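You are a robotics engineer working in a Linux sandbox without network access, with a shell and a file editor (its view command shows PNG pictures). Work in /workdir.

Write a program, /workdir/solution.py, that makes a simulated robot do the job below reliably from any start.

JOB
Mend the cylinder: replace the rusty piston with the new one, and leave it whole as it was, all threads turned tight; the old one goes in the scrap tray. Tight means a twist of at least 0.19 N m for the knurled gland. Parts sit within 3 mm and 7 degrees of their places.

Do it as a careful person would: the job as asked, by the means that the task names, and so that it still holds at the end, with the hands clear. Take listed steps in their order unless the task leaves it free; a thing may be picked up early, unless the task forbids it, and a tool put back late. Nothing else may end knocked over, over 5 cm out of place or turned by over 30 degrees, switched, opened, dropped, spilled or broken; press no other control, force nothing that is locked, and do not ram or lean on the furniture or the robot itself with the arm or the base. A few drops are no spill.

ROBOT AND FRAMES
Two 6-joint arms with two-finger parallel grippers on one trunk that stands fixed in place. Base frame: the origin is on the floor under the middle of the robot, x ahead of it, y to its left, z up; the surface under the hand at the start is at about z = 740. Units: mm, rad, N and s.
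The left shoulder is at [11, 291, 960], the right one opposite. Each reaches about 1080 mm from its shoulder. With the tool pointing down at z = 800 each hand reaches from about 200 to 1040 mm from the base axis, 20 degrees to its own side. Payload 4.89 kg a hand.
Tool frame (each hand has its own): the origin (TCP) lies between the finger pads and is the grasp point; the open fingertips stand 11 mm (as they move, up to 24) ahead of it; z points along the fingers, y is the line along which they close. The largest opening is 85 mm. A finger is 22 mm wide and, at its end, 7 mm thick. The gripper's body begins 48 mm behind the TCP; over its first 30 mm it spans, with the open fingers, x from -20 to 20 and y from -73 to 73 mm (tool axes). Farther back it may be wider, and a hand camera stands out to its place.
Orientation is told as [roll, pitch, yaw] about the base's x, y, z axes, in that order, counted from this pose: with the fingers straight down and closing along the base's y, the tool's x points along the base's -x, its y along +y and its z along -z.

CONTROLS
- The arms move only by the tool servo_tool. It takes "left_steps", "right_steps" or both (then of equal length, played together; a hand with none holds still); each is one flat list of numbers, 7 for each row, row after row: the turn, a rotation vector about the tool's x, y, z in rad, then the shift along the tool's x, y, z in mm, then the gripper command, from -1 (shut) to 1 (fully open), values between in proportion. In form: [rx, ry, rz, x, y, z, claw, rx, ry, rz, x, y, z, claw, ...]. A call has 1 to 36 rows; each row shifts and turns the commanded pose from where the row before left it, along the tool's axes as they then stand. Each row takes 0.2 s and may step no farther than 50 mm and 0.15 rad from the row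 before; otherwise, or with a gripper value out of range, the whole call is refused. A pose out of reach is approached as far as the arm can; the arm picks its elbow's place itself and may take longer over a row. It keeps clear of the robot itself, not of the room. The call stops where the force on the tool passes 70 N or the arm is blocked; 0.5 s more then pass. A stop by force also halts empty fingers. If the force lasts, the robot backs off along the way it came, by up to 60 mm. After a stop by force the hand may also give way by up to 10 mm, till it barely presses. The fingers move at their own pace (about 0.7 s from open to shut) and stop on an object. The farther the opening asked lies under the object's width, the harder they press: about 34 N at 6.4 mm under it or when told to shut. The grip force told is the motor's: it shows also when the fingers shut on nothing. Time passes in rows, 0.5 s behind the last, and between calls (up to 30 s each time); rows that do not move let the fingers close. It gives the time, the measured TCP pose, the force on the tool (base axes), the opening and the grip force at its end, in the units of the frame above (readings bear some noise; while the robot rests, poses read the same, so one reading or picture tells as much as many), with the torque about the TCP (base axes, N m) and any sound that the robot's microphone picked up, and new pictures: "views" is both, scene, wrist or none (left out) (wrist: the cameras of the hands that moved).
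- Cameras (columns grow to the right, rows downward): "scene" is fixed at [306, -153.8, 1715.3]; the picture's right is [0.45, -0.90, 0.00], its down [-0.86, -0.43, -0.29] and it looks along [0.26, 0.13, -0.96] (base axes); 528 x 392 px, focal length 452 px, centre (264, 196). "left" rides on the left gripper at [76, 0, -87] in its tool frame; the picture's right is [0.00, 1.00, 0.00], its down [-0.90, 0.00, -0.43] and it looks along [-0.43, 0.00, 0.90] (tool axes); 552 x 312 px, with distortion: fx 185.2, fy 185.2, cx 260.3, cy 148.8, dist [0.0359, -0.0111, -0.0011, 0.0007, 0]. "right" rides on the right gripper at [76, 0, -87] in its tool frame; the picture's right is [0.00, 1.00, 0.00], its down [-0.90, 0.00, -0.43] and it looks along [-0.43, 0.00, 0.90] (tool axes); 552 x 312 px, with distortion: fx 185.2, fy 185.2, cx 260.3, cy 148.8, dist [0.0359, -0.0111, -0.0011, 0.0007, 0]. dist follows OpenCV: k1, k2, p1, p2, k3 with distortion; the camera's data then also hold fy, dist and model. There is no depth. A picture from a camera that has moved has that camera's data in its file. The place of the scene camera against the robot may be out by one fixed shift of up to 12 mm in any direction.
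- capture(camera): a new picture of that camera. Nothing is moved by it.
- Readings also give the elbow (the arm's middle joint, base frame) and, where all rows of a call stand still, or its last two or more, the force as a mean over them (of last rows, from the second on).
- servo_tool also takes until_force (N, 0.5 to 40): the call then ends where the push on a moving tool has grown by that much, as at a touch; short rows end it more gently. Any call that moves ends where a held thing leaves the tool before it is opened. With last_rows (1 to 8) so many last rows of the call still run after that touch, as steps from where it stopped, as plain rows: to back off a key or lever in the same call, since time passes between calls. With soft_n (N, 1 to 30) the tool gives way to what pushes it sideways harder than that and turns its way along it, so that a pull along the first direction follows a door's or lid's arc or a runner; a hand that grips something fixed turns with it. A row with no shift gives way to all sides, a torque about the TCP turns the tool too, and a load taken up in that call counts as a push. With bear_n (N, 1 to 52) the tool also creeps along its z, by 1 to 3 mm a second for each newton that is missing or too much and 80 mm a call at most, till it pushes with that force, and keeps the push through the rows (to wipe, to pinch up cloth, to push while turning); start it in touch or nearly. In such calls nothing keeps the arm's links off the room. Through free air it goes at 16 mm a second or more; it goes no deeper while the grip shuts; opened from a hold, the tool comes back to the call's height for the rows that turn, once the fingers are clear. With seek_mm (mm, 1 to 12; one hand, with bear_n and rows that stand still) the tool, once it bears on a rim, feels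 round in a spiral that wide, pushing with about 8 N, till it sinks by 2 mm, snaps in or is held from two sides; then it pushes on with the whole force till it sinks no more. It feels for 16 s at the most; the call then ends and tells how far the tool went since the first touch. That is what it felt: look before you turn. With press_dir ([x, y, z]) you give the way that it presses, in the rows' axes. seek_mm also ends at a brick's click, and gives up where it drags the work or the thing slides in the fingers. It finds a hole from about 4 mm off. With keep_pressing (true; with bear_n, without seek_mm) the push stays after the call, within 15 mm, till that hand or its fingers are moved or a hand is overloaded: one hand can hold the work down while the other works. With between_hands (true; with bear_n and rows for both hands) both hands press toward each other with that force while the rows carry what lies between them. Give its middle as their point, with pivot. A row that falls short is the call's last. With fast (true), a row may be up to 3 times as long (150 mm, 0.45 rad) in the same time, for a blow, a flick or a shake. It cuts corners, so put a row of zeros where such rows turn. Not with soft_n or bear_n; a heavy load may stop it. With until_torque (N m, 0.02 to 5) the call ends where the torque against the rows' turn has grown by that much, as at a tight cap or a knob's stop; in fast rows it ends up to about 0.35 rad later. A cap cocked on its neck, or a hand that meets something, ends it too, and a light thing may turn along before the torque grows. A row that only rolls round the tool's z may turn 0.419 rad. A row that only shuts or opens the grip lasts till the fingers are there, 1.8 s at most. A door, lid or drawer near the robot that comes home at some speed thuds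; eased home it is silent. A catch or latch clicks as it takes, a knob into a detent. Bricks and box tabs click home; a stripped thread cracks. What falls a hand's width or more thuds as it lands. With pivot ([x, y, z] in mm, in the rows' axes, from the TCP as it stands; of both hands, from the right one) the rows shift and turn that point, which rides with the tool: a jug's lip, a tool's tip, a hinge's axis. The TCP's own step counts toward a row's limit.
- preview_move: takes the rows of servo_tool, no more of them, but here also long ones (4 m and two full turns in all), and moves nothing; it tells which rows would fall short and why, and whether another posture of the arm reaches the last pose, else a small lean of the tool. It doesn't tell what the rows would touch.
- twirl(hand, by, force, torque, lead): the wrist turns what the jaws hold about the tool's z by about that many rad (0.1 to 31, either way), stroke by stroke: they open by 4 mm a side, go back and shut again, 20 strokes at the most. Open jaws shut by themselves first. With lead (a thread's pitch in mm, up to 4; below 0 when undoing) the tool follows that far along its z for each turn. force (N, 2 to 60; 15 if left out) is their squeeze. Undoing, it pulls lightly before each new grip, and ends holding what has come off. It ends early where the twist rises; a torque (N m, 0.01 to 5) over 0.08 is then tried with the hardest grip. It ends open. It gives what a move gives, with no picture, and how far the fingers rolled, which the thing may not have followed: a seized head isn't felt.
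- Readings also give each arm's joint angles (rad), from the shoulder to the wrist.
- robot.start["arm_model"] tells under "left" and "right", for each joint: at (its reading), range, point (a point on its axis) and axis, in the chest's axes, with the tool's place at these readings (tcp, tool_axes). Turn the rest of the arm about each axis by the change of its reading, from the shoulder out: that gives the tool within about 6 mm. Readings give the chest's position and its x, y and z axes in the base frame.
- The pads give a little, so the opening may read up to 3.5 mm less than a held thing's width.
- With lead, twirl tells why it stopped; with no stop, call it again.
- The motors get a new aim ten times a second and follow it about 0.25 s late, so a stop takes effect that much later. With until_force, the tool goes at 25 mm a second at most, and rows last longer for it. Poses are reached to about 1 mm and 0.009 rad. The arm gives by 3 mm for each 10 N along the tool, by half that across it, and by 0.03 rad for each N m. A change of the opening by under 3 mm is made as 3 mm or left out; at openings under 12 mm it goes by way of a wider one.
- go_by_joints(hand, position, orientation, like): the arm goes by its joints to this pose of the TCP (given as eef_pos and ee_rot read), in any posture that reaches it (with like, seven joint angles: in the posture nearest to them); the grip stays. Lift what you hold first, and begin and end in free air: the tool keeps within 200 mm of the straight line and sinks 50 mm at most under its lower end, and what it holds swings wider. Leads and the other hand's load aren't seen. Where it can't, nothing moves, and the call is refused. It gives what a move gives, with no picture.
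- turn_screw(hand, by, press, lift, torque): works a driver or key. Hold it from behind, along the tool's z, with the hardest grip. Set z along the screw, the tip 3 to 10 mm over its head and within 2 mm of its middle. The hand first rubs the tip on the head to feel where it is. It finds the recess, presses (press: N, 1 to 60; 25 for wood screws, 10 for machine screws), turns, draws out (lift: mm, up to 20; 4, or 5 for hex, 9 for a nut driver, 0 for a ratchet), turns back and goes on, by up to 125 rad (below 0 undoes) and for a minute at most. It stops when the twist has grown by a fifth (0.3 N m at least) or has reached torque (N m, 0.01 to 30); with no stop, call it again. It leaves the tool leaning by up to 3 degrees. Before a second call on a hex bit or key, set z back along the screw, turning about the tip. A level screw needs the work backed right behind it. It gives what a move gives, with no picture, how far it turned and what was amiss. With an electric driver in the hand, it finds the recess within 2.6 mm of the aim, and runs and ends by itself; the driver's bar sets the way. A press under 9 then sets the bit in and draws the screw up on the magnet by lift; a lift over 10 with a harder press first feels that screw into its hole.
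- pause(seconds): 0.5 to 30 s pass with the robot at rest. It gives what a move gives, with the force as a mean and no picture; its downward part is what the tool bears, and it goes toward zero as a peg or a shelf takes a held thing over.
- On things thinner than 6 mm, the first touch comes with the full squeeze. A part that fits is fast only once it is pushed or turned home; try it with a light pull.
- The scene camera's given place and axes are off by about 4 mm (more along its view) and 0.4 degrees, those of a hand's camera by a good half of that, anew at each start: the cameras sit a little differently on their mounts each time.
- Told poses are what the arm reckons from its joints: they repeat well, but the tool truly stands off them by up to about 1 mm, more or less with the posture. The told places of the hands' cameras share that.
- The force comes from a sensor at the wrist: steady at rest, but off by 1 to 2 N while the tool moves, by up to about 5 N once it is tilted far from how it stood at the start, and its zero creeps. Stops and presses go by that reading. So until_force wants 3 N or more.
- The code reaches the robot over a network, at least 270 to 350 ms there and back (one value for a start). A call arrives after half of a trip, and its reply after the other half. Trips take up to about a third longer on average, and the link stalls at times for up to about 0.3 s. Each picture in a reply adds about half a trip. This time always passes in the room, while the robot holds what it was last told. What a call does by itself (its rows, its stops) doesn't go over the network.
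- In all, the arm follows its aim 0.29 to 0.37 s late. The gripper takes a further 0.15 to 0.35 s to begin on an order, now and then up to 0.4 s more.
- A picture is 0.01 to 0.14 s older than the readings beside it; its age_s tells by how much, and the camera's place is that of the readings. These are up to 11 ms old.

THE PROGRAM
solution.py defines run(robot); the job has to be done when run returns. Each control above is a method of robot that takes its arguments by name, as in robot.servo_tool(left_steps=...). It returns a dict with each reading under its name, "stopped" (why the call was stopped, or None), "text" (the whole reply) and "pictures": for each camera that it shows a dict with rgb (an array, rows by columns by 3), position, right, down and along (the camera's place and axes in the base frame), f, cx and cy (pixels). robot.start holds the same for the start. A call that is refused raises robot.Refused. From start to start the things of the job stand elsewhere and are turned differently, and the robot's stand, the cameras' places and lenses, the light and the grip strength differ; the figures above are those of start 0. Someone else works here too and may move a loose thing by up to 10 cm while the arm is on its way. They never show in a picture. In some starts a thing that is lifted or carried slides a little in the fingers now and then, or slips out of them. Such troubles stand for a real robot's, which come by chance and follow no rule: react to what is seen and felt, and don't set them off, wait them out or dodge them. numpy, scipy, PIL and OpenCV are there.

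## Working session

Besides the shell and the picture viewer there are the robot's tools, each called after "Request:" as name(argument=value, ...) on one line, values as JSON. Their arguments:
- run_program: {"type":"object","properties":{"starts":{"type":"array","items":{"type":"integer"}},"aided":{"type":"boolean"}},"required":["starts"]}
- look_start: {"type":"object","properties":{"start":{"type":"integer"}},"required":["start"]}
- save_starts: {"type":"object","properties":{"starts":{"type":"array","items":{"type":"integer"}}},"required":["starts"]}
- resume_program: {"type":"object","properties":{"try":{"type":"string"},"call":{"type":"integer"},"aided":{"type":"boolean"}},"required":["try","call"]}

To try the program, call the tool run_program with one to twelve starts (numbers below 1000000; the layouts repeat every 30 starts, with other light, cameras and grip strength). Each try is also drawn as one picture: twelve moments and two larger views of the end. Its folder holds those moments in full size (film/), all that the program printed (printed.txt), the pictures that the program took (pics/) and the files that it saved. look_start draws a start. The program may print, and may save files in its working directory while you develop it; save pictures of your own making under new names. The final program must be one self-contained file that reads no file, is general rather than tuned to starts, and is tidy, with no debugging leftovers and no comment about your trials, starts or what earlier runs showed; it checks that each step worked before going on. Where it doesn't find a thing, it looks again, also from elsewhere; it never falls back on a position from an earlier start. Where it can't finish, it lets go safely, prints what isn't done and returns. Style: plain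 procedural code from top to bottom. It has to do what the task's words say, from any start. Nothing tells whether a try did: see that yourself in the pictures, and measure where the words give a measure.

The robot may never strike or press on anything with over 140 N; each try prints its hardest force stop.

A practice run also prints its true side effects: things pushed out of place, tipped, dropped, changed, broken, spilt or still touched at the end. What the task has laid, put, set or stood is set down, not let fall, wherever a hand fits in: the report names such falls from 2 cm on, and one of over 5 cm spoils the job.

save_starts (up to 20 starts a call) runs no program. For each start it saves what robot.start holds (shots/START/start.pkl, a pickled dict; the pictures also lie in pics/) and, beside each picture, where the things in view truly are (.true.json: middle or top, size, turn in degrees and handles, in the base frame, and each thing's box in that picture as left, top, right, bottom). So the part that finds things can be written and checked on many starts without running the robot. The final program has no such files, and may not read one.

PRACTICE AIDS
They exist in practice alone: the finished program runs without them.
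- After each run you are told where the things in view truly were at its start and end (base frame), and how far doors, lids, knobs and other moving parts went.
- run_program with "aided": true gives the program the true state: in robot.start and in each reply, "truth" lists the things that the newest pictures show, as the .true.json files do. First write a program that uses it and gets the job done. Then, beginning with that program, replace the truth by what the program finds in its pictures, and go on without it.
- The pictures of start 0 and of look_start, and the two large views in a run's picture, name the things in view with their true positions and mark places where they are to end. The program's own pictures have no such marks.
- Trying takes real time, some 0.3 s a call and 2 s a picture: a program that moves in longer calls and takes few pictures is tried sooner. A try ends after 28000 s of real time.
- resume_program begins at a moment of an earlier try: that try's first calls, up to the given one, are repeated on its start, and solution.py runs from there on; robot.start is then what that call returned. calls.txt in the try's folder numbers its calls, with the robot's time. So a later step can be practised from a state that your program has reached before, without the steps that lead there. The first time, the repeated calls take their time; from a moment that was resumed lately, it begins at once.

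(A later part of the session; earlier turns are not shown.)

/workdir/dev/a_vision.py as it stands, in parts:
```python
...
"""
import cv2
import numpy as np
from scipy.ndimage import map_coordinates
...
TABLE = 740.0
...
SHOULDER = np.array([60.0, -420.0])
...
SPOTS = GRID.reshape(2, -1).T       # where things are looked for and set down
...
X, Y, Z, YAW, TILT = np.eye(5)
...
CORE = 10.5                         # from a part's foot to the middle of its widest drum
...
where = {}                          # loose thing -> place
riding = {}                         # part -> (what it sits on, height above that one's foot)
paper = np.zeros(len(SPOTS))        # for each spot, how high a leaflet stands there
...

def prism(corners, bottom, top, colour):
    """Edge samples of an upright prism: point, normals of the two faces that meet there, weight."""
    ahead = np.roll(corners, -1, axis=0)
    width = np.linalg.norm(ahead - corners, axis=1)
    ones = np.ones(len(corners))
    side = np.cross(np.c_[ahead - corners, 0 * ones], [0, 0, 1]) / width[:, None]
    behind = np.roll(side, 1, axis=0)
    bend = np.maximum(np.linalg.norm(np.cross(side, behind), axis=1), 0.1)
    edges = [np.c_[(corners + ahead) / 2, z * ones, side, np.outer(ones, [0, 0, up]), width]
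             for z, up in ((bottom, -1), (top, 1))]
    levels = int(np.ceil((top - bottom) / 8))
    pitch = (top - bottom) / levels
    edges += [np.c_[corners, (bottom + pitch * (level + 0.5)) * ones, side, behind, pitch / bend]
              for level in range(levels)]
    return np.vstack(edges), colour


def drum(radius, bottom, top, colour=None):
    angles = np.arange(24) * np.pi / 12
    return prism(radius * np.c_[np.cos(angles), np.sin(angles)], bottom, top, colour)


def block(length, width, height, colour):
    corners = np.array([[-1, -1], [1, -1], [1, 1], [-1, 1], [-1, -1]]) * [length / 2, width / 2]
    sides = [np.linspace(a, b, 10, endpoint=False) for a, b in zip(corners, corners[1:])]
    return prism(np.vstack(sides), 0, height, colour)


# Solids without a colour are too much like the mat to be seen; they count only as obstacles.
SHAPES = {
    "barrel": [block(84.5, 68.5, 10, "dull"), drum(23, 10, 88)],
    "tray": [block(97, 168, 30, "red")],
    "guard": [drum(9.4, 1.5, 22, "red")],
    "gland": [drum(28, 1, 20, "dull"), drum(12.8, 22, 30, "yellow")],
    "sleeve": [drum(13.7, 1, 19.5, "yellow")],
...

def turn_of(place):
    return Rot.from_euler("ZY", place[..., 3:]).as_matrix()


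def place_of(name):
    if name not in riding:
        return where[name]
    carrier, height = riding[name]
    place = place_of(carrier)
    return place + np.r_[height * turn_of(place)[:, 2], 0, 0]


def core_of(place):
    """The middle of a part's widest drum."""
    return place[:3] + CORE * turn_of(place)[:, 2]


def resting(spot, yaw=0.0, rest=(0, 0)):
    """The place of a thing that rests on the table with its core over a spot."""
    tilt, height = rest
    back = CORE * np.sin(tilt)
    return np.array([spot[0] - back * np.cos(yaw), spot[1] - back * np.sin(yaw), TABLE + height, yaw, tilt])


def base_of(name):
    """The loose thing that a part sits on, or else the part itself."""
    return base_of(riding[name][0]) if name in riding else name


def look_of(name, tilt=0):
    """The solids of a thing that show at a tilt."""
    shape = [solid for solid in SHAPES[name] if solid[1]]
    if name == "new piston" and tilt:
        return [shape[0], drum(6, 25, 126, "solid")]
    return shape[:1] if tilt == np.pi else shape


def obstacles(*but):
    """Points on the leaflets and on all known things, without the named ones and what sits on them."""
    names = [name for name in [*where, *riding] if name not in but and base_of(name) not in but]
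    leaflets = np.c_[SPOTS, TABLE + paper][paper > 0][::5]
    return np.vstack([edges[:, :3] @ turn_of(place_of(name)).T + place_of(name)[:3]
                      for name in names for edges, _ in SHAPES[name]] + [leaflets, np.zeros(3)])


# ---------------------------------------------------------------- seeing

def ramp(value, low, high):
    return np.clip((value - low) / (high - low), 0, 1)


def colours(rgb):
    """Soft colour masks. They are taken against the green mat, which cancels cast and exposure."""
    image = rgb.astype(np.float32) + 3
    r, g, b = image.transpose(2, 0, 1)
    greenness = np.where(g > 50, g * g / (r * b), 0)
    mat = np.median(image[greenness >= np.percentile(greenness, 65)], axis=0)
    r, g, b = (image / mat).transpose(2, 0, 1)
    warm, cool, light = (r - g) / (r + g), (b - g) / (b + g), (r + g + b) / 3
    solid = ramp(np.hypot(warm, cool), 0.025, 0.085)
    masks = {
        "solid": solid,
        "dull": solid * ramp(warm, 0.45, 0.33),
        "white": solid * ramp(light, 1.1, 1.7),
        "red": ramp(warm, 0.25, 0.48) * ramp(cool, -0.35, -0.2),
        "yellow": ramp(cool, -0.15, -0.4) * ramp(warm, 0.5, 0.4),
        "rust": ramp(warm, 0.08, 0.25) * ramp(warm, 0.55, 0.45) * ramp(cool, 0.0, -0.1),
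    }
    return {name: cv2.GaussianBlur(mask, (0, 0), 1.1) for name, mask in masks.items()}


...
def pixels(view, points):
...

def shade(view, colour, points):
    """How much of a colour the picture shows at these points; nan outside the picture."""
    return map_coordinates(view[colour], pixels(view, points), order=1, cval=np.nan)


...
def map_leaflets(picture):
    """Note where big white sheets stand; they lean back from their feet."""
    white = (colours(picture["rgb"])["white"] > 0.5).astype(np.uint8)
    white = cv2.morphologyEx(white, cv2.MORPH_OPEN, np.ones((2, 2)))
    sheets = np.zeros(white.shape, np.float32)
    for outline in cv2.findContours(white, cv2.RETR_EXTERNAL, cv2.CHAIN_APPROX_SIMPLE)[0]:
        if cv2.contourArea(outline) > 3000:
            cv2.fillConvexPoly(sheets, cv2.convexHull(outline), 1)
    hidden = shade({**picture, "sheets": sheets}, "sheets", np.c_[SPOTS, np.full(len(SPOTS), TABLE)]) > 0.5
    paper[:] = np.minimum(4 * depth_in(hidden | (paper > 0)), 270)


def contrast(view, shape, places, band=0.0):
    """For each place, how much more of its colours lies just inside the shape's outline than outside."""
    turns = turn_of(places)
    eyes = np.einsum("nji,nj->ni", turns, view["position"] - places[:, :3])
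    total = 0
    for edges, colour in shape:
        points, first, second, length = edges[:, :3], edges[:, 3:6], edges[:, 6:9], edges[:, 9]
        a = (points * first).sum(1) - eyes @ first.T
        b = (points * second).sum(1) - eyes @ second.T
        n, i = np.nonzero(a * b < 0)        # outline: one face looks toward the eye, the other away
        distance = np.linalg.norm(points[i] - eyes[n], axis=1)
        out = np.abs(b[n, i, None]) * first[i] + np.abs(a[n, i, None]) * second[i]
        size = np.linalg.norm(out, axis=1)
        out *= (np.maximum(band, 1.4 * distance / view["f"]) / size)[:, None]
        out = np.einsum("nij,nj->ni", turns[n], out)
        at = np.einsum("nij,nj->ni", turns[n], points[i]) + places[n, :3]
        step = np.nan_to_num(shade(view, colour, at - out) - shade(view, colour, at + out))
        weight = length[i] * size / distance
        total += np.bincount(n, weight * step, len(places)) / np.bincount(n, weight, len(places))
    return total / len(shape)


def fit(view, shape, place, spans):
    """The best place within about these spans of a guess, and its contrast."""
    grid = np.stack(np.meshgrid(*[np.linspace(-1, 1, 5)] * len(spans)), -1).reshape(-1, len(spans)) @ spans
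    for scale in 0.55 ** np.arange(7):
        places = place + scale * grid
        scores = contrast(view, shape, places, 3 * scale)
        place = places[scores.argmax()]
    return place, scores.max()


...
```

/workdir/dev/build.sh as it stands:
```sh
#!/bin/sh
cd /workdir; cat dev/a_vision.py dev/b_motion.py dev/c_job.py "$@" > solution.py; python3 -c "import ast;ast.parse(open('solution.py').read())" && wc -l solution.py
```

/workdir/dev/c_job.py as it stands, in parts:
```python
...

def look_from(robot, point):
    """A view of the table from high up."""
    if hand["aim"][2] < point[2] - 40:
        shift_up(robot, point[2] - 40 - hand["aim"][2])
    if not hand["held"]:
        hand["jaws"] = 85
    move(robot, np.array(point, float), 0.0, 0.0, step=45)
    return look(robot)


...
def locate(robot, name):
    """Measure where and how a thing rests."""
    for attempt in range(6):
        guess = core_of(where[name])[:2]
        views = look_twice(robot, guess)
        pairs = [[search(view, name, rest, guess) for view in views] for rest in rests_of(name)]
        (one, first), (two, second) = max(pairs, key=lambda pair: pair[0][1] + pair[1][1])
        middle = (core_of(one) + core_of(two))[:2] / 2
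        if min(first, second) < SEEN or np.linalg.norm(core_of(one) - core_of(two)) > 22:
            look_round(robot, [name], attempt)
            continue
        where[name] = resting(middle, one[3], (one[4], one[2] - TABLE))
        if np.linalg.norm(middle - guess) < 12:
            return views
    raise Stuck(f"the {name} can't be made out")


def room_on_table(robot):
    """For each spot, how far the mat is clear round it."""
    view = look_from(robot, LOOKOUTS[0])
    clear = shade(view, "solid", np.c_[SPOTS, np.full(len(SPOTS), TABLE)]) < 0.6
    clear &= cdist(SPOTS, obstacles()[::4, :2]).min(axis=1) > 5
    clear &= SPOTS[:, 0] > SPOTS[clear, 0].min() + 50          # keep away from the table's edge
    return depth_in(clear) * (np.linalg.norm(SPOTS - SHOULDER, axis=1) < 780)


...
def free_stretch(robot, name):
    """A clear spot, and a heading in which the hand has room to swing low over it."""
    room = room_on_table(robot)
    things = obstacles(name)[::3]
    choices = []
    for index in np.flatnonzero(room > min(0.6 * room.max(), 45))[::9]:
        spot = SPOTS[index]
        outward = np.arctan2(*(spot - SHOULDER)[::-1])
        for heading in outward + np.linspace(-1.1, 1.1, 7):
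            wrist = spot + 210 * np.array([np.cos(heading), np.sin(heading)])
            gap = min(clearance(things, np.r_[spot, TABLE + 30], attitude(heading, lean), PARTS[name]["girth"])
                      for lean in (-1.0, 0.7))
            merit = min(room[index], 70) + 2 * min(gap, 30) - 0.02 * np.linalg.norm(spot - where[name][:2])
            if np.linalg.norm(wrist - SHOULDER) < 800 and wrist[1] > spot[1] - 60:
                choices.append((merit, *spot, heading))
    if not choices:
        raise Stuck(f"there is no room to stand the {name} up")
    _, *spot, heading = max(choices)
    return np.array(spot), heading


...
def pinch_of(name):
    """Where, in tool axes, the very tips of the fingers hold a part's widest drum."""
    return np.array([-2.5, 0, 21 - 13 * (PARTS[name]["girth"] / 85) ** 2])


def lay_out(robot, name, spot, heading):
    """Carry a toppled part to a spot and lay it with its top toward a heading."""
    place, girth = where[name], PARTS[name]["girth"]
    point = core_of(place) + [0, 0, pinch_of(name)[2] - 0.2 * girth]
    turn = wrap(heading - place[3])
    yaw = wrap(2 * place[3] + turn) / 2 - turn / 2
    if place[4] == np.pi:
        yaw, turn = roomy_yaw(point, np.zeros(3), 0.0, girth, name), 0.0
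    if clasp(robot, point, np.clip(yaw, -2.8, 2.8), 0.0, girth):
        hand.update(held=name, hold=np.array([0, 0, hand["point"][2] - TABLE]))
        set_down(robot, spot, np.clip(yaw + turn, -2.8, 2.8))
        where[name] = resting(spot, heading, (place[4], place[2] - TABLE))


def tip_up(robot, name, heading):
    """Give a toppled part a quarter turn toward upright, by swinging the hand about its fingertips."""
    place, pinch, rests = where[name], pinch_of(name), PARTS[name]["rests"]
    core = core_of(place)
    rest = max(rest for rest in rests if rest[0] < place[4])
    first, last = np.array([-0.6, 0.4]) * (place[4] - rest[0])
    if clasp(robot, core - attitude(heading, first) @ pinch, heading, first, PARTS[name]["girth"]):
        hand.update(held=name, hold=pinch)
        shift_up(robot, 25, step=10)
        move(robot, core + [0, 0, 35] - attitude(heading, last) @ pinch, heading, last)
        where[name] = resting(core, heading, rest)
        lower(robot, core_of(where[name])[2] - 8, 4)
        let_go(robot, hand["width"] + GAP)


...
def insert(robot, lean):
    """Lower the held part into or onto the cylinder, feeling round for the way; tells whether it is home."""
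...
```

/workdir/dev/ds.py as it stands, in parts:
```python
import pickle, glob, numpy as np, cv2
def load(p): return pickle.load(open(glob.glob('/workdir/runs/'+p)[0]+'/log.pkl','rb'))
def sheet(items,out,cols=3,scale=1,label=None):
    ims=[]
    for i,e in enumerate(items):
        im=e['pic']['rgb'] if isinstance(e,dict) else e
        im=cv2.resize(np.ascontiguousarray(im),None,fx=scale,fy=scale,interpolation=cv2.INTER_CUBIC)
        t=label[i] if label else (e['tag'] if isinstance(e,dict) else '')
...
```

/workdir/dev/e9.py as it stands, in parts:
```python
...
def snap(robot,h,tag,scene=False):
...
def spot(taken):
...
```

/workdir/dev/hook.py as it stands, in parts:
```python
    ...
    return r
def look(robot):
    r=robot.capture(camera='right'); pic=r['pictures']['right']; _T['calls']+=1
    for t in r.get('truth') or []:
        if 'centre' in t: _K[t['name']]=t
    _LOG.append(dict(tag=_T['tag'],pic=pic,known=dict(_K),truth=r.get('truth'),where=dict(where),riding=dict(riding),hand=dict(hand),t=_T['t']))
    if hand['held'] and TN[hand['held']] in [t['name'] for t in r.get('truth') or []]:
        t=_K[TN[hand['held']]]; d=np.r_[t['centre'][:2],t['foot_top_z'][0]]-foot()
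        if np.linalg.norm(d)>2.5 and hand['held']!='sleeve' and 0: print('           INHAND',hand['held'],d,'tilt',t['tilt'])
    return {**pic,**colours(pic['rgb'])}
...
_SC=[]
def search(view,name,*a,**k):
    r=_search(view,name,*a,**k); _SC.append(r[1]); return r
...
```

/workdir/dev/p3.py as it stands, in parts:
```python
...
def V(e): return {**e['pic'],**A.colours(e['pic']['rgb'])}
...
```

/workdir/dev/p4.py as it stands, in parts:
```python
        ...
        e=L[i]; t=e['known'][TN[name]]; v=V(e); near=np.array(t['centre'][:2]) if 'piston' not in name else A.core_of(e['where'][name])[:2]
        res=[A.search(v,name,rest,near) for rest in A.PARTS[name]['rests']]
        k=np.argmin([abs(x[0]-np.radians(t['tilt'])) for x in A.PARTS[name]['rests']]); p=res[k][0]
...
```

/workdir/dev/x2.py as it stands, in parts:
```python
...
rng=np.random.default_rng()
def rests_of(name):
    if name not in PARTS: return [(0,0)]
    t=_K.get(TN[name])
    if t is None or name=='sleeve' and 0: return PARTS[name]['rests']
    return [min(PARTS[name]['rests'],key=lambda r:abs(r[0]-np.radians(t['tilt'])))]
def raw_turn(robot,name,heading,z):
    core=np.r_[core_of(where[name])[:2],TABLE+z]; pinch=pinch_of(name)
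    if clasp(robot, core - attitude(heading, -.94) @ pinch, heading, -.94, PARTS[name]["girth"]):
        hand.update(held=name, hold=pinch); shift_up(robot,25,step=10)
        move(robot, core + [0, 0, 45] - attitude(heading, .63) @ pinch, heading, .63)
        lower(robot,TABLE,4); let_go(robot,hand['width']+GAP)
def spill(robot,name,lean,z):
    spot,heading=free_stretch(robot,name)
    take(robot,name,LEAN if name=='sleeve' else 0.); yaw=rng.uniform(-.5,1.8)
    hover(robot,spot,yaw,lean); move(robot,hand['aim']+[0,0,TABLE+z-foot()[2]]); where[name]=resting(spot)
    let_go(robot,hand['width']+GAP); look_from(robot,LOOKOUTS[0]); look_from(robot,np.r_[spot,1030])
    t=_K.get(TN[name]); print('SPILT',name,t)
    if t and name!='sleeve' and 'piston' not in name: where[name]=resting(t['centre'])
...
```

View /workdir/m1.png

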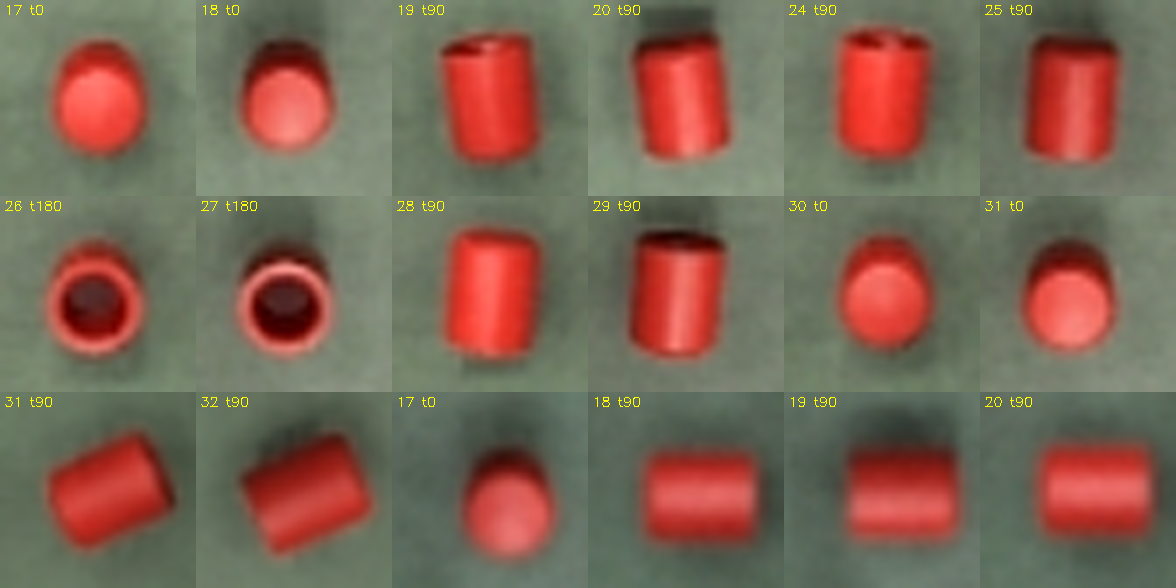

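View /workdir/m0.png

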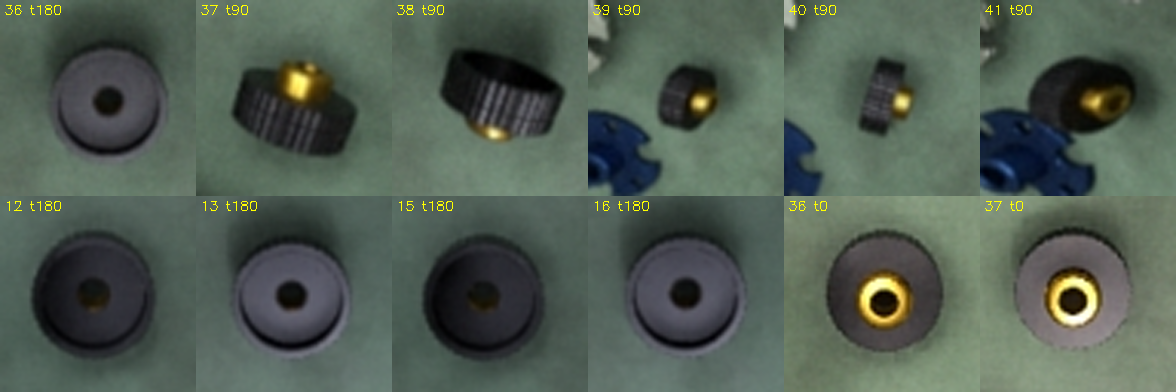

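```bash
cd /workdir && python3 - <<'E'
a=open('dev/a_vision.py').read()
a=a.replace('def prism(corners, bottom, top, colour):','def prism(corners, bottom, top):').replace('return np.vstack(edges), colour','return np.vstack(edges)')
a=a.replace('def drum(radius, bottom, top, colour=None):','def drum(radius, bottom, top):').replace('np.sin(angles)], bottom, top, colour)','np.sin(angles)], bottom, top)')
a=a.replace('def block(length, width, height, colour):','def block(length, width, height):').replace('0, height, colour)','0, height)')
i=a.index('# Solids without a colour'); j=a.index('def turn_of')
a=a[:i]+'''PLATE, TUBE, TRAY = block(84.5, 68.5, 10), drum(23, 10, 88), block(97, 168, 30)
CAP, KNURL, BOSS, RING = drum(9.4, 1.5, 22), drum(28, 1, 20), drum(12.8, 22, 30), drum(13.7, 1, 19.5)
HEAD, CROWN, ROD = drum(20, 1.5, 19.5), drum(18.8, 18.5, 19.5), drum(5.6, 40, 125.5)

SOLIDS = {"barrel": [PLATE, TUBE], "tray": [TRAY], "guard": [CAP], "gland": [KNURL, BOSS], "sleeve": [RING],
          "rusty piston": [HEAD, ROD], "new piston": [HEAD, ROD]}

# The ways a thing can rest on the table: its tilt, the height of its foot, and how it looks then.
# A look is a list of solids, each with its colour and its share of the score.
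Rest = namedtuple("Rest", "tilt height look")
RESTS = {
    "barrel": [Rest(0, 0, [(PLATE, "dull", 1)])],
    "tray": [Rest(0, 0, [(TRAY, "red", 1)])],
    "guard": [Rest(0, 0, [(CAP, "red", 1), (drum(6, 22, 23), "dark", -0.3)]),
              Rest(np.pi / 2, 9.5, [(CAP, "red", 1)]),
              Rest(np.pi, 23, [(CAP, "red", 0.8), (drum(6, 0, 1), "dark", 0.3)])],
    "gland": [Rest(0, 0, [(KNURL, "dull", 0.5), (BOSS, "yellow", 0.5)]),
              Rest(np.pi / 2, 28, [(KNURL, "dull", 0.7), (BOSS, "yellow", 0.3)]),
              Rest(np.pi, 31, [(KNURL, "dull", 0.7)])],
    "sleeve": [Rest(0, 0, [(RING, "yellow", 1)]), Rest(np.pi / 2, 14, [(RING, "yellow", 1)])],
    "rusty piston": [Rest(0, 0, [(HEAD, "dull", 0.5), (ROD, "rust", 0.5)]),
                     Rest(1.69, 21.8, [(HEAD, "dull", 0.5), (ROD, "rust", 0.5)])],
    "new piston": [Rest(0, 0, [(HEAD, "dull", 0.5), (CROWN, "white", 0.5)]),
                   Rest(1.69, 21.8, [(HEAD, "dull", 0.6), (ROD, "solid", 0.4)])],
}

# width: across the grip; grip: height of the TCP above the part's foot; girth: of its widest drum;
# slide: how far it can slide down in the fingers and still be held;
# entry, seat: height of its foot above the table where it meets the cylinder and where it is let go.
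PARTS = {
    "guard": dict(width=19, grip=27, girth=19, slide=20, entry=148, seat=130),
    "gland": dict(width=56, grip=28, girth=56, slide=15, entry=138, seat=80.5),
    "sleeve": dict(width=28, grip=30, girth=28, slide=18, entry=148, seat=81),
    "rusty piston": dict(width=12, grip=95, girth=39, slide=55, entry=88, seat=22),
    "new piston": dict(width=12, grip=95, girth=39, slide=55, entry=88, seat=22),
}


'''+a[j:]
a=a.replace('import cv2\n','from collections import namedtuple\n\nimport cv2\n')
i=a.index('def resting'); j=a.index('def base_of')
a=a[:i]+'''def resting(spot, yaw=0.0, rest=Rest(0, 0, [])):
    """The place of a thing that rests on the table with its core over a spot."""
    back = CORE * np.sin(rest.tilt)
    return np.array([spot[0] - back * np.cos(yaw), spot[1] - back * np.sin(yaw), TABLE + rest.height, yaw, rest.tilt])


'''+a[j:]
i=a.index('def look_of'); j=a.index('def obstacles')
a=a[:i]+a[j:]
a=a.replace('for name in names for edges, _ in SHAPES[name]]','for name in names for edges in SOLIDS[name]]')
a=a.replace('''    solid = ramp(np.hypot(warm, cool), 0.025, 0.085)
''','''    solid = np.maximum(ramp(np.hypot(warm, cool), 0.025, 0.085), ramp(light, 0.45, 0.25))
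''').replace('''        "red": ramp(warm''','''        "dark": ramp(r, 1.3, 0.8),
        "red": ramp(warm''')
a=a.replace('def contrast(view, shape, places, band=0.0):','def contrast(view, look, places, band=0.0):').replace("inside the shape's outline","inside the look's outlines")
a=a.replace('for edges, colour in shape:\n        points','for edges, colour, share in look:\n        points')
a=a.replace('''        total += np.bincount(n, weight * step, len(places)) / np.bincount(n, weight, len(places))
    return total / len(shape)''','''        total += share * np.bincount(n, weight * step, len(places)) / np.bincount(n, weight, len(places))
    return total''')
a=a.replace('def fit(view, shape,','def fit(view, look,').replace('contrast(view, shape, places, 3 * scale)','contrast(view, look, places, 3 * scale)')
i=a.index('def search')
a=a[:i]+'''def search(view, name, rest, near=None, radius=30):
    """The best place for a thing in one of its rests, near a spot or anywhere, and its contrast."""
    look = rest.look
    if near is None:                    # what sits on a thing tells it from look-alikes
        spots = SPOTS[paper == 0]
        looks = [look] + [[(edges + riding[part][1] * np.eye(10)[2], *more) for edges, *more in RESTS[part][0].look]
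                          for part in ("gland", "guard") if name == "barrel" and part in riding]
        look = [(edges, colour, share / len(looks)) for solids in looks for edges, colour, share in solids]
    else:
        spots = SPOTS[np.linalg.norm(SPOTS - near, axis=1) < radius]
    colour = look[0][1]
    cores = np.c_[spots, np.full(len(spots), core_of(resting(np.zeros(2), 0, rest))[2])]
    spots = spots[shade({**view, colour: cv2.dilate(view[colour], np.ones((5, 5)))}, colour, cores) > 0.4]
    if not len(spots):
        return np.zeros(5), 0.0
    if name not in PARTS:
        yaws = np.arange(14) * np.pi / 14
    elif 0 < rest.tilt < np.pi:
        yaws = np.arange(0, 2 * np.pi, 0.08 if "piston" in name else 0.3)
    else:
        yaws = [0]
    spans = [7 * X, 7 * Y] + [0.12 * YAW] * (len(yaws) > 1)
    places = np.array([resting(spot, yaw, rest) for spot in spots for yaw in yaws])
    scores = np.concatenate([contrast(view, look, chunk, 4)
                             for chunk in np.array_split(places, 1 + len(places) // 2000)])
    found = []
    while len(found) < 4 and scores.max() > -1:
        best = places[scores.argmax()]
        found.append(fit(view, look, best, spans))
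        scores[np.linalg.norm(places[:, :2] - best[:2], axis=1) < 20] = -1
    return max(found, key=lambda item: item[1])
'''
a=a.replace('def look(robot):','def snap(robot):')
open('dev/a_vision.py','w').write(a)
c=open('dev/c_job.py').read()
c=c.replace('look(robot)','snap(robot)')
i=c.index('def rests_of'); j=c.index('def look_from')
c=c[:i]+c[j:]
c=c.replace('rests_of(name)','RESTS[name]')
c=c.replace('''        pairs = [[search(view, name, rest, guess) for view in views] for rest in RESTS[name]]
        (one, first), (two, second) = max(pairs, key=lambda pair: pair[0][1] + pair[1][1])
''','''        fits = [[search(view, name, rest, guess) for view in views] + [rest] for rest in RESTS[name]]
        (one, first), (two, second), rest = max(fits, key=lambda fit: fit[0][1] + fit[1][1])
''').replace('resting(middle, one[3], (one[4], one[2] - TABLE))','resting(middle, (one if first > second else two)[3], rest)')
c=c.replace('''        where[name] = resting(spot, heading, (place[4], place[2] - TABLE))''','''        where[name] = resting(spot, heading, Rest(place[4], place[2] - TABLE, []))''')
c=c.replace('''    place, pinch, rests = where[name], pinch_of(name), PARTS[name]["rests"]
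''','''    place, pinch = where[name], pinch_of(name)
''').replace('rest = max(rest for rest in rests if rest[0] < place[4])','rest = [rest for rest in RESTS[name] if rest.tilt < place[4]][-1]').replace('(place[4] - rest[0])','(place[4] - rest.tilt)')
c=c.replace('search(snap(robot), "tray", near=spot, radius=140)','search(snap(robot), "tray", RESTS["tray"][0], spot, 140)')
c=c.replace('''    for index in np.flatnonzero(room > min(0.6 * room.max(), 45))[::9]:''','''    room *= abs(np.linalg.norm(SPOTS - SHOULDER, axis=1) - 550) < 100
    for index in np.flatnonzero(room > min(0.6 * room.max(), 45))[::7]:''').replace('np.linalg.norm(spot - where[name][:2])','np.linalg.norm(spot - place_of(name)[:2])')
open('dev/c_job.py','w').write(c)
h=open('dev/hook.py').read().replace('def look(robot)','def snap(robot)'); open('dev/hook.py','w').write(h)
p=open('dev/p4.py').read().replace("A.PARTS[name]['rests']","A.RESTS[name]"); open('dev/p4.py','w').write(p)
x=open('dev/x2.py').read()
i=x.index('def rests_of'); j=x.index('def raw_turn'); x=x[:i]+x[j:]
x=x.replace("yaw=rng.uniform(-.5,1.8)","yaw=heading+rng.uniform(-.5,.5)")
open('dev/x2.py','w').write(x)
E
python3 dev/p4.py guard 018_start31:17,18,19,20,26,27 017_start13:31,32 018_start42:17,18 | cut -c1-50; python3 dev/p4.py gland 018_start42:36,37,38,39,40,41 017_start23:12,13 018_start31:36,37 014_start4:20,21| cut -c1-50;  python3 dev/p4.py "rusty piston" 017_start11:37,38,35,36 | cut -c1-90; python3 dev/p4.py "new piston" 018_start42:60,61,66,67,69,70,71,72 | cut -c1-90
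```

```text
018_start31 17 tilt 0 [0.78 0.58 0.57] [ 414.3  -1
018_start31 18 tilt 0 [0.64 0.44 0.45] [ 416.93 -1
018_start31 19 tilt 90 [0.64 0.73 0.49] [ 413.32 -
018_start31 20 tilt 90 [0.67 0.73 0.5 ] [ 415.9  -
018_start31 26 tilt 180 [0.51 0.48 0.7 ] [ 442.37 
018_start31 27 tilt 180 [0.34 0.39 0.63] [ 445.24 
017_start13 31 tilt 90 [0.57 0.73 0.37] [362.39  5
017_start13 32 tilt 90 [0.58 0.71 0.37] [358.26  5
018_start42 17 tilt 0 [0.68 0.48 0.5 ] [ 472.29 -2
018_start42 18 tilt 90 [0.54 0.68 0.38] [ 468.01 -
018_start42 36 tilt 180 [0.32 0.24 0.48] [ 586.77 
018_start42 37 tilt 90 [0.27 0.47 0.24] [ 588.64 -
018_start42 38 tilt 90 [0.19 0.4  0.25] [ 582.76 -
018_start42 39 tilt 90 [0.43 0.63 0.36] [ 585.95 -
018_start42 40 tilt 90 [0.2  0.45 0.2 ] [ 585.72 -
018_start42 41 tilt 90 [0.45 0.73 0.48] [ 586.12 -
017_start23 12 tilt 180 [0.37 0.22 0.48] [ 602.85 
017_start23 13 tilt 180 [0.27 0.24 0.47] [ 606.82 
018_start31 36 tilt 0 [0.61 0.31 0.38] [ 543.34 -2
018_start31 37 tilt 0 [0.52 0.26 0.47] [ 546.44 -2
014_start4 20 tilt 0 [0.62 0.28 0.28] [534.59  43.
014_start4 21 tilt 0 [0.56 0.26 0.42] [543.89  47.
017_start11 37 tilt 97 [0.16 0.64] [ 557.02 -186.87  761.8     0.1     1.69]
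017_start11 38 tilt 97 [0.2  0.65] [ 555.94 -188.17  761.8     0.1     1.69]
017_start11 35 tilt 0 [0.59 0.32] [ 527.01 -190.1   740.      0.      0.  ]
017_start11 36 tilt 0 [0.63 0.32] [ 526.01 -191.84  740.      0.      0.  ]
018_start42 60 tilt 0 [0.53 0.32] [ 487.23 -161.78  740.      0.      0.  ]
018_start42 61 tilt 0 [0.62 0.3 ] [ 481.27 -162.2   740.      0.      0.  ]
018_start42 66 tilt 97 [0.19 0.54] [ 448.22 -220.02  761.8     0.25    1.69]
018_start42 67 tilt 97 [0.2  0.45] [ 444.53 -218.27  761.8     0.26    1.69]
018_start42 69 tilt 97 [0.2  0.62] [ 418.51 -471.84  761.8     1.      1.69]
018_start42 70 tilt 97 [0.19 0.39] [ 413.06 -470.05  761.8     1.02    1.69]
018_start42 71 tilt 0 [0.51 0.34] [ 423.91 -460.22  740.      0.      0.  ]
018_start42 72 tilt 0 [0.63 0.31] [ 417.46 -460.8   740.      0.      0.  ]
```

View /workdir/m0.png

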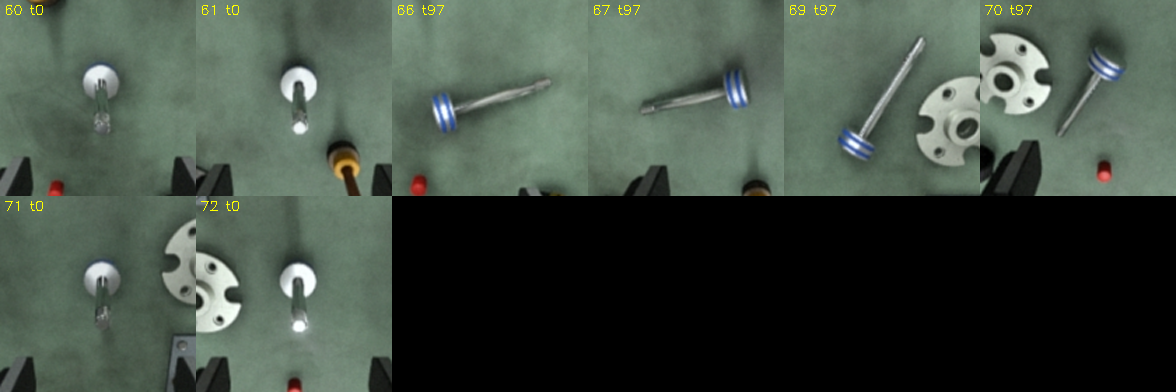

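```bash
cd /workdir && cat > dev/p5.py <<'E'
import sys; sys.path.insert(0,'dev')
from p3 import *
out={}
for d in sorted(glob.glob('runs/017_start*'))[:8]:
    L=load(d[5:]); s=int(d.split('start')[1])%30
    st=pickle.load(open('shots/%d/start.pkl'%s,'rb')); A.paper[:]=0
    for c in ('left','right'): A.map_leaflets(st['pictures'][c])
    K=L[6]['known']
    for e in [e for e in L[:5] if e['tag'].startswith('look_round')][:3]:
        v=V(e)
        for n in A.PARTS:
            for k,rest in enumerate(A.RESTS[n]):
                if n=='new piston' and k==0: continue
                p,sc=A.search(v,n,rest)
                nm,dd=min(((m,np.linalg.norm(np.array(t['centre'][:2])-p[:2])) for m,t in K.items() if m not in('thread guard','knurled gland','rusty piston','stop sleeve')),key=lambda x:x[1])
                out.setdefault((n,k),[]).append((round(float(sc),2),nm[:12],int(dd),[int(p[0]),int(p[1])]))
for k,v in out.items():
    v.sort(reverse=True); seen=set(); o=[]
    for x in v:
        if x[1] not in seen: seen.add(x[1]); o.append(x)
    print(k,o[:4])
E
time python3 dev/p5.py
```

```text
('guard', 0) [(0.73, 'cylinder bar', 116, [457, 133]), (0.69, 'scrap tray', 114, [600, 196]), (0.64, 'new piston', 132, [683, -262])]
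('guard', 1) [(0.69, 'cylinder bar', 129, [454, 146]), (0.67, 'scrap tray', 123, [597, 210]), (0.65, 'new piston', 143, [697, -265]), (0.64, 'leaflet', 138, [722, 130])]
('guard', 2) [(0.59, 'scrap tray', 84, [405, 133]), (0.54, 'cylinder bar', 115, [457, 132]), (0.48, 'new piston', 133, [668, -238])]
('gland', 0) [(0.51, 'cylinder bar', 69, [672, 46]), (0.5, 'new piston', 69, [709, 31]), (0.21, 'thin lobed h', 20, [673, -380]), (0.2, 'scrap tray', 285, [736, 190])]
('gland', 1) [(0.57, 'cylinder bar', 50, [615, -157]), (0.33, 'thin lobed h', 40, [620, -440])]
('gland', 2) [(0.34, 'cylinder bar', 63, [703, 24]), (0.31, 'thin lobed h', 24, [667, -420]), (0.28, 'new piston', 182, [740, -269]), (0.27, 'scrap tray', 278, [729, 185])]
('sleeve', 0) [(0.65, 'cylinder bar', 100, [585, 151]), (0.57, 'new piston', 66, [721, 45])]
('sleeve', 1) [(0.66, 'cylinder bar', 85, [580, 138]), (0.62, 'new piston', 59, [718, 52])]
('rusty piston', 0) [(0.44, 'new piston', 1, [568, -323])]
('rusty piston', 1) [(0.41, 'new piston', 3, [567, -321]), (0.28, 'thin lobed h', 49, [677, -397])]
('new piston', 1) [(0.53, 'new piston', 17, [558, -309]), (0.36, 'thin lobed h', 49, [677, -397])]
real	4m40.824s
user	8m35.252s
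sys	0m2.291s
```

```bash
cd /workdir && python3 - <<'E'
a=open('dev/a_vision.py').read()
i=a.index('def obstacles'); j=a.index('# ---------------------------------------------------------------- seeing')
a=a[:i]+'''def known_solids(*but):
    """Points on each solid of the known things, without the named ones and what sits on them."""
    return [edges[:, :3] @ turn_of(place_of(name)).T + place_of(name)[:3] for name in [*where, *riding]
            if name not in but and base_of(name) in set(where) - set(but) for edges in SOLIDS[name]]


def obstacles(*but):
    return np.vstack(known_solids(*but) + [np.c_[SPOTS, TABLE + paper][paper > 0][::5], np.zeros(3)])


'''+a[j:]
a=a.replace('''def shade(view, colour, points):
    """How much of a colour the picture shows at these points; nan outside the picture."""
    return map_coordinates(view[colour], pixels(view, points), order=1, cval=np.nan)
''','''def shade(view, mask, points):
    """What a mask of the picture shows at these points; nan outside the picture."""
    return map_coordinates(mask, pixels(view, points), order=1, cval=np.nan)


def at_height(height):
    return np.c_[SPOTS, np.full(len(SPOTS), height)]
''')
a=a.replace('''shade({**picture, "sheets": sheets}, "sheets", np.c_[SPOTS, np.full(len(SPOTS), TABLE)])''','shade(picture, sheets, at_height(TABLE))')
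a=a.replace('shade(view, colour, at - out) - shade(view, colour, at + out)','shade(view, view[colour], at - out) - shade(view, view[colour], at + out)')
i=a.index('    look = rest.look\n'); j=a.index('    if not len(spots):')
a=a[:i]+'''    look = rest.look
    mask = cv2.dilate(view[look[0][1]], np.ones((5, 5)))
    if near is None:
        for points in known_solids(name, "tray"):
            outline = cv2.convexHull(pixels(view, points)[::-1].T.astype(np.int32))
            cv2.polylines(cv2.fillConvexPoly(mask, outline, 0), [outline], True, 0, 9)
        if name == "barrel":            # what sits on it tells it from other plates
            looks = [look] + [[(edges + riding[part][1] * np.eye(10)[2], *more) for edges, *more in RESTS[part][0].look]
                              for part in ("gland", "guard") if part in riding]
            look = [(edges, colour, share / len(looks)) for solids in looks for edges, colour, share in solids]
    wanted = paper == 0 if near is None else np.linalg.norm(SPOTS - near, axis=1) < radius
    spots = SPOTS[wanted & (shade(view, mask, at_height(core_of(resting(np.zeros(2), 0, rest))[2])) > 0.4)]
'''+a[j:]
open('dev/a_vision.py','w').write(a)
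c=open('dev/c_job.py').read()
c=c.replace('shade(view, "solid", np.c_[SPOTS, np.full(len(SPOTS), TABLE)])','shade(view, view["solid"], at_height(TABLE))')
open('dev/c_job.py','w').write(c)
p=open('dev/p5.py').read().replace("[:8]:","[2:12:2]:").replace("[:3]:\n        v=V(e)","[:3]:\n        v=V(e); A.where.clear(); A.where.update(L[6]['where']); A.where.pop('guard',None); A.riding.clear(); A.riding.update(L[0]['riding']); A.riding['xx']=('barrel',0); A.SOLIDS['xx']=[A.KNURL+76*np.eye(10)[2],A.BOSS+76*np.eye(10)[2],A.CAP+130*np.eye(10)[2],A.ROD+22*np.eye(10)[2]]").replace("if n=='new piston' and k==0: continue","if n=='new piston': continue")
open('dev/p5.py','w').write(p)
E
time OMP_NUM_THREADS=1 python3 dev/p5.py
```

```text
('guard', 0) [(0.59, 'scrap tray', 88, [435, 146]), (0.5, 'leaflet', 170, [882, 143])]
('guard', 1) [(0.61, 'scrap tray', 65, [594, 251]), (0.51, 'leaflet', 174, [895, 147])]
('guard', 2) [(0.56, 'scrap tray', 88, [426, 234]), (0.39, 'leaflet', 170, [881, 142])]
('gland', 0) [(0.22, 'thin lobed h', 19, [675, -433]), (0.22, 'scrap tray', 328, [721, -383]), (0.19, 'new piston', 171, [760, -47]), (0.18, 'cylinder bar', 113, [764, -58])]
('gland', 1) [(0.33, 'thin lobed h', 30, [731, -383]), (0.31, 'scrap tray', 336, [661, -393]), (0.28, 'thick lobed ', 39, [556, -364]), (0.28, 'new piston', 143, [743, -70])]
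('gland', 2) [(0.31, 'thin lobed h', 16, [715, -379]), (0.3, 'scrap tray', 320, [713, -376]), (0.26, 'new piston', 162, [753, -53]), (0.25, 'cylinder bar', 109, [758, -62])]
('sleeve', 0) [(0.0, 'new piston', 535, [0, 0]), (0.0, 'cylinder bar', 658, [0, 0])]
('sleeve', 1) [(0.14, 'thin lobed h', 98, [794, -487]), (0.0, 'new piston', 535, [0, 0]), (0.0, 'cylinder bar', 658, [0, 0])]
('rusty piston', 0) [(0.26, 'thin lobed h', 28, [681, -426]), (0.24, 'scrap tray', 322, [727, -377]), (0.22, 'thick lobed ', 25, [616, -416]), (0.2, 'leaflet', 174, [739, -63])]
('rusty piston', 1) [(0.29, 'thin lobed h', 104, [813, -485]), (0.27, 'scrap tray', 218, [801, -239]), (0.27, 'new piston', 204, [752, -140]), (0.27, 'cylinder bar', 181, [721, -68])]
real	1m23.784s
user	1m20.715s
sys	0m0.580s
```

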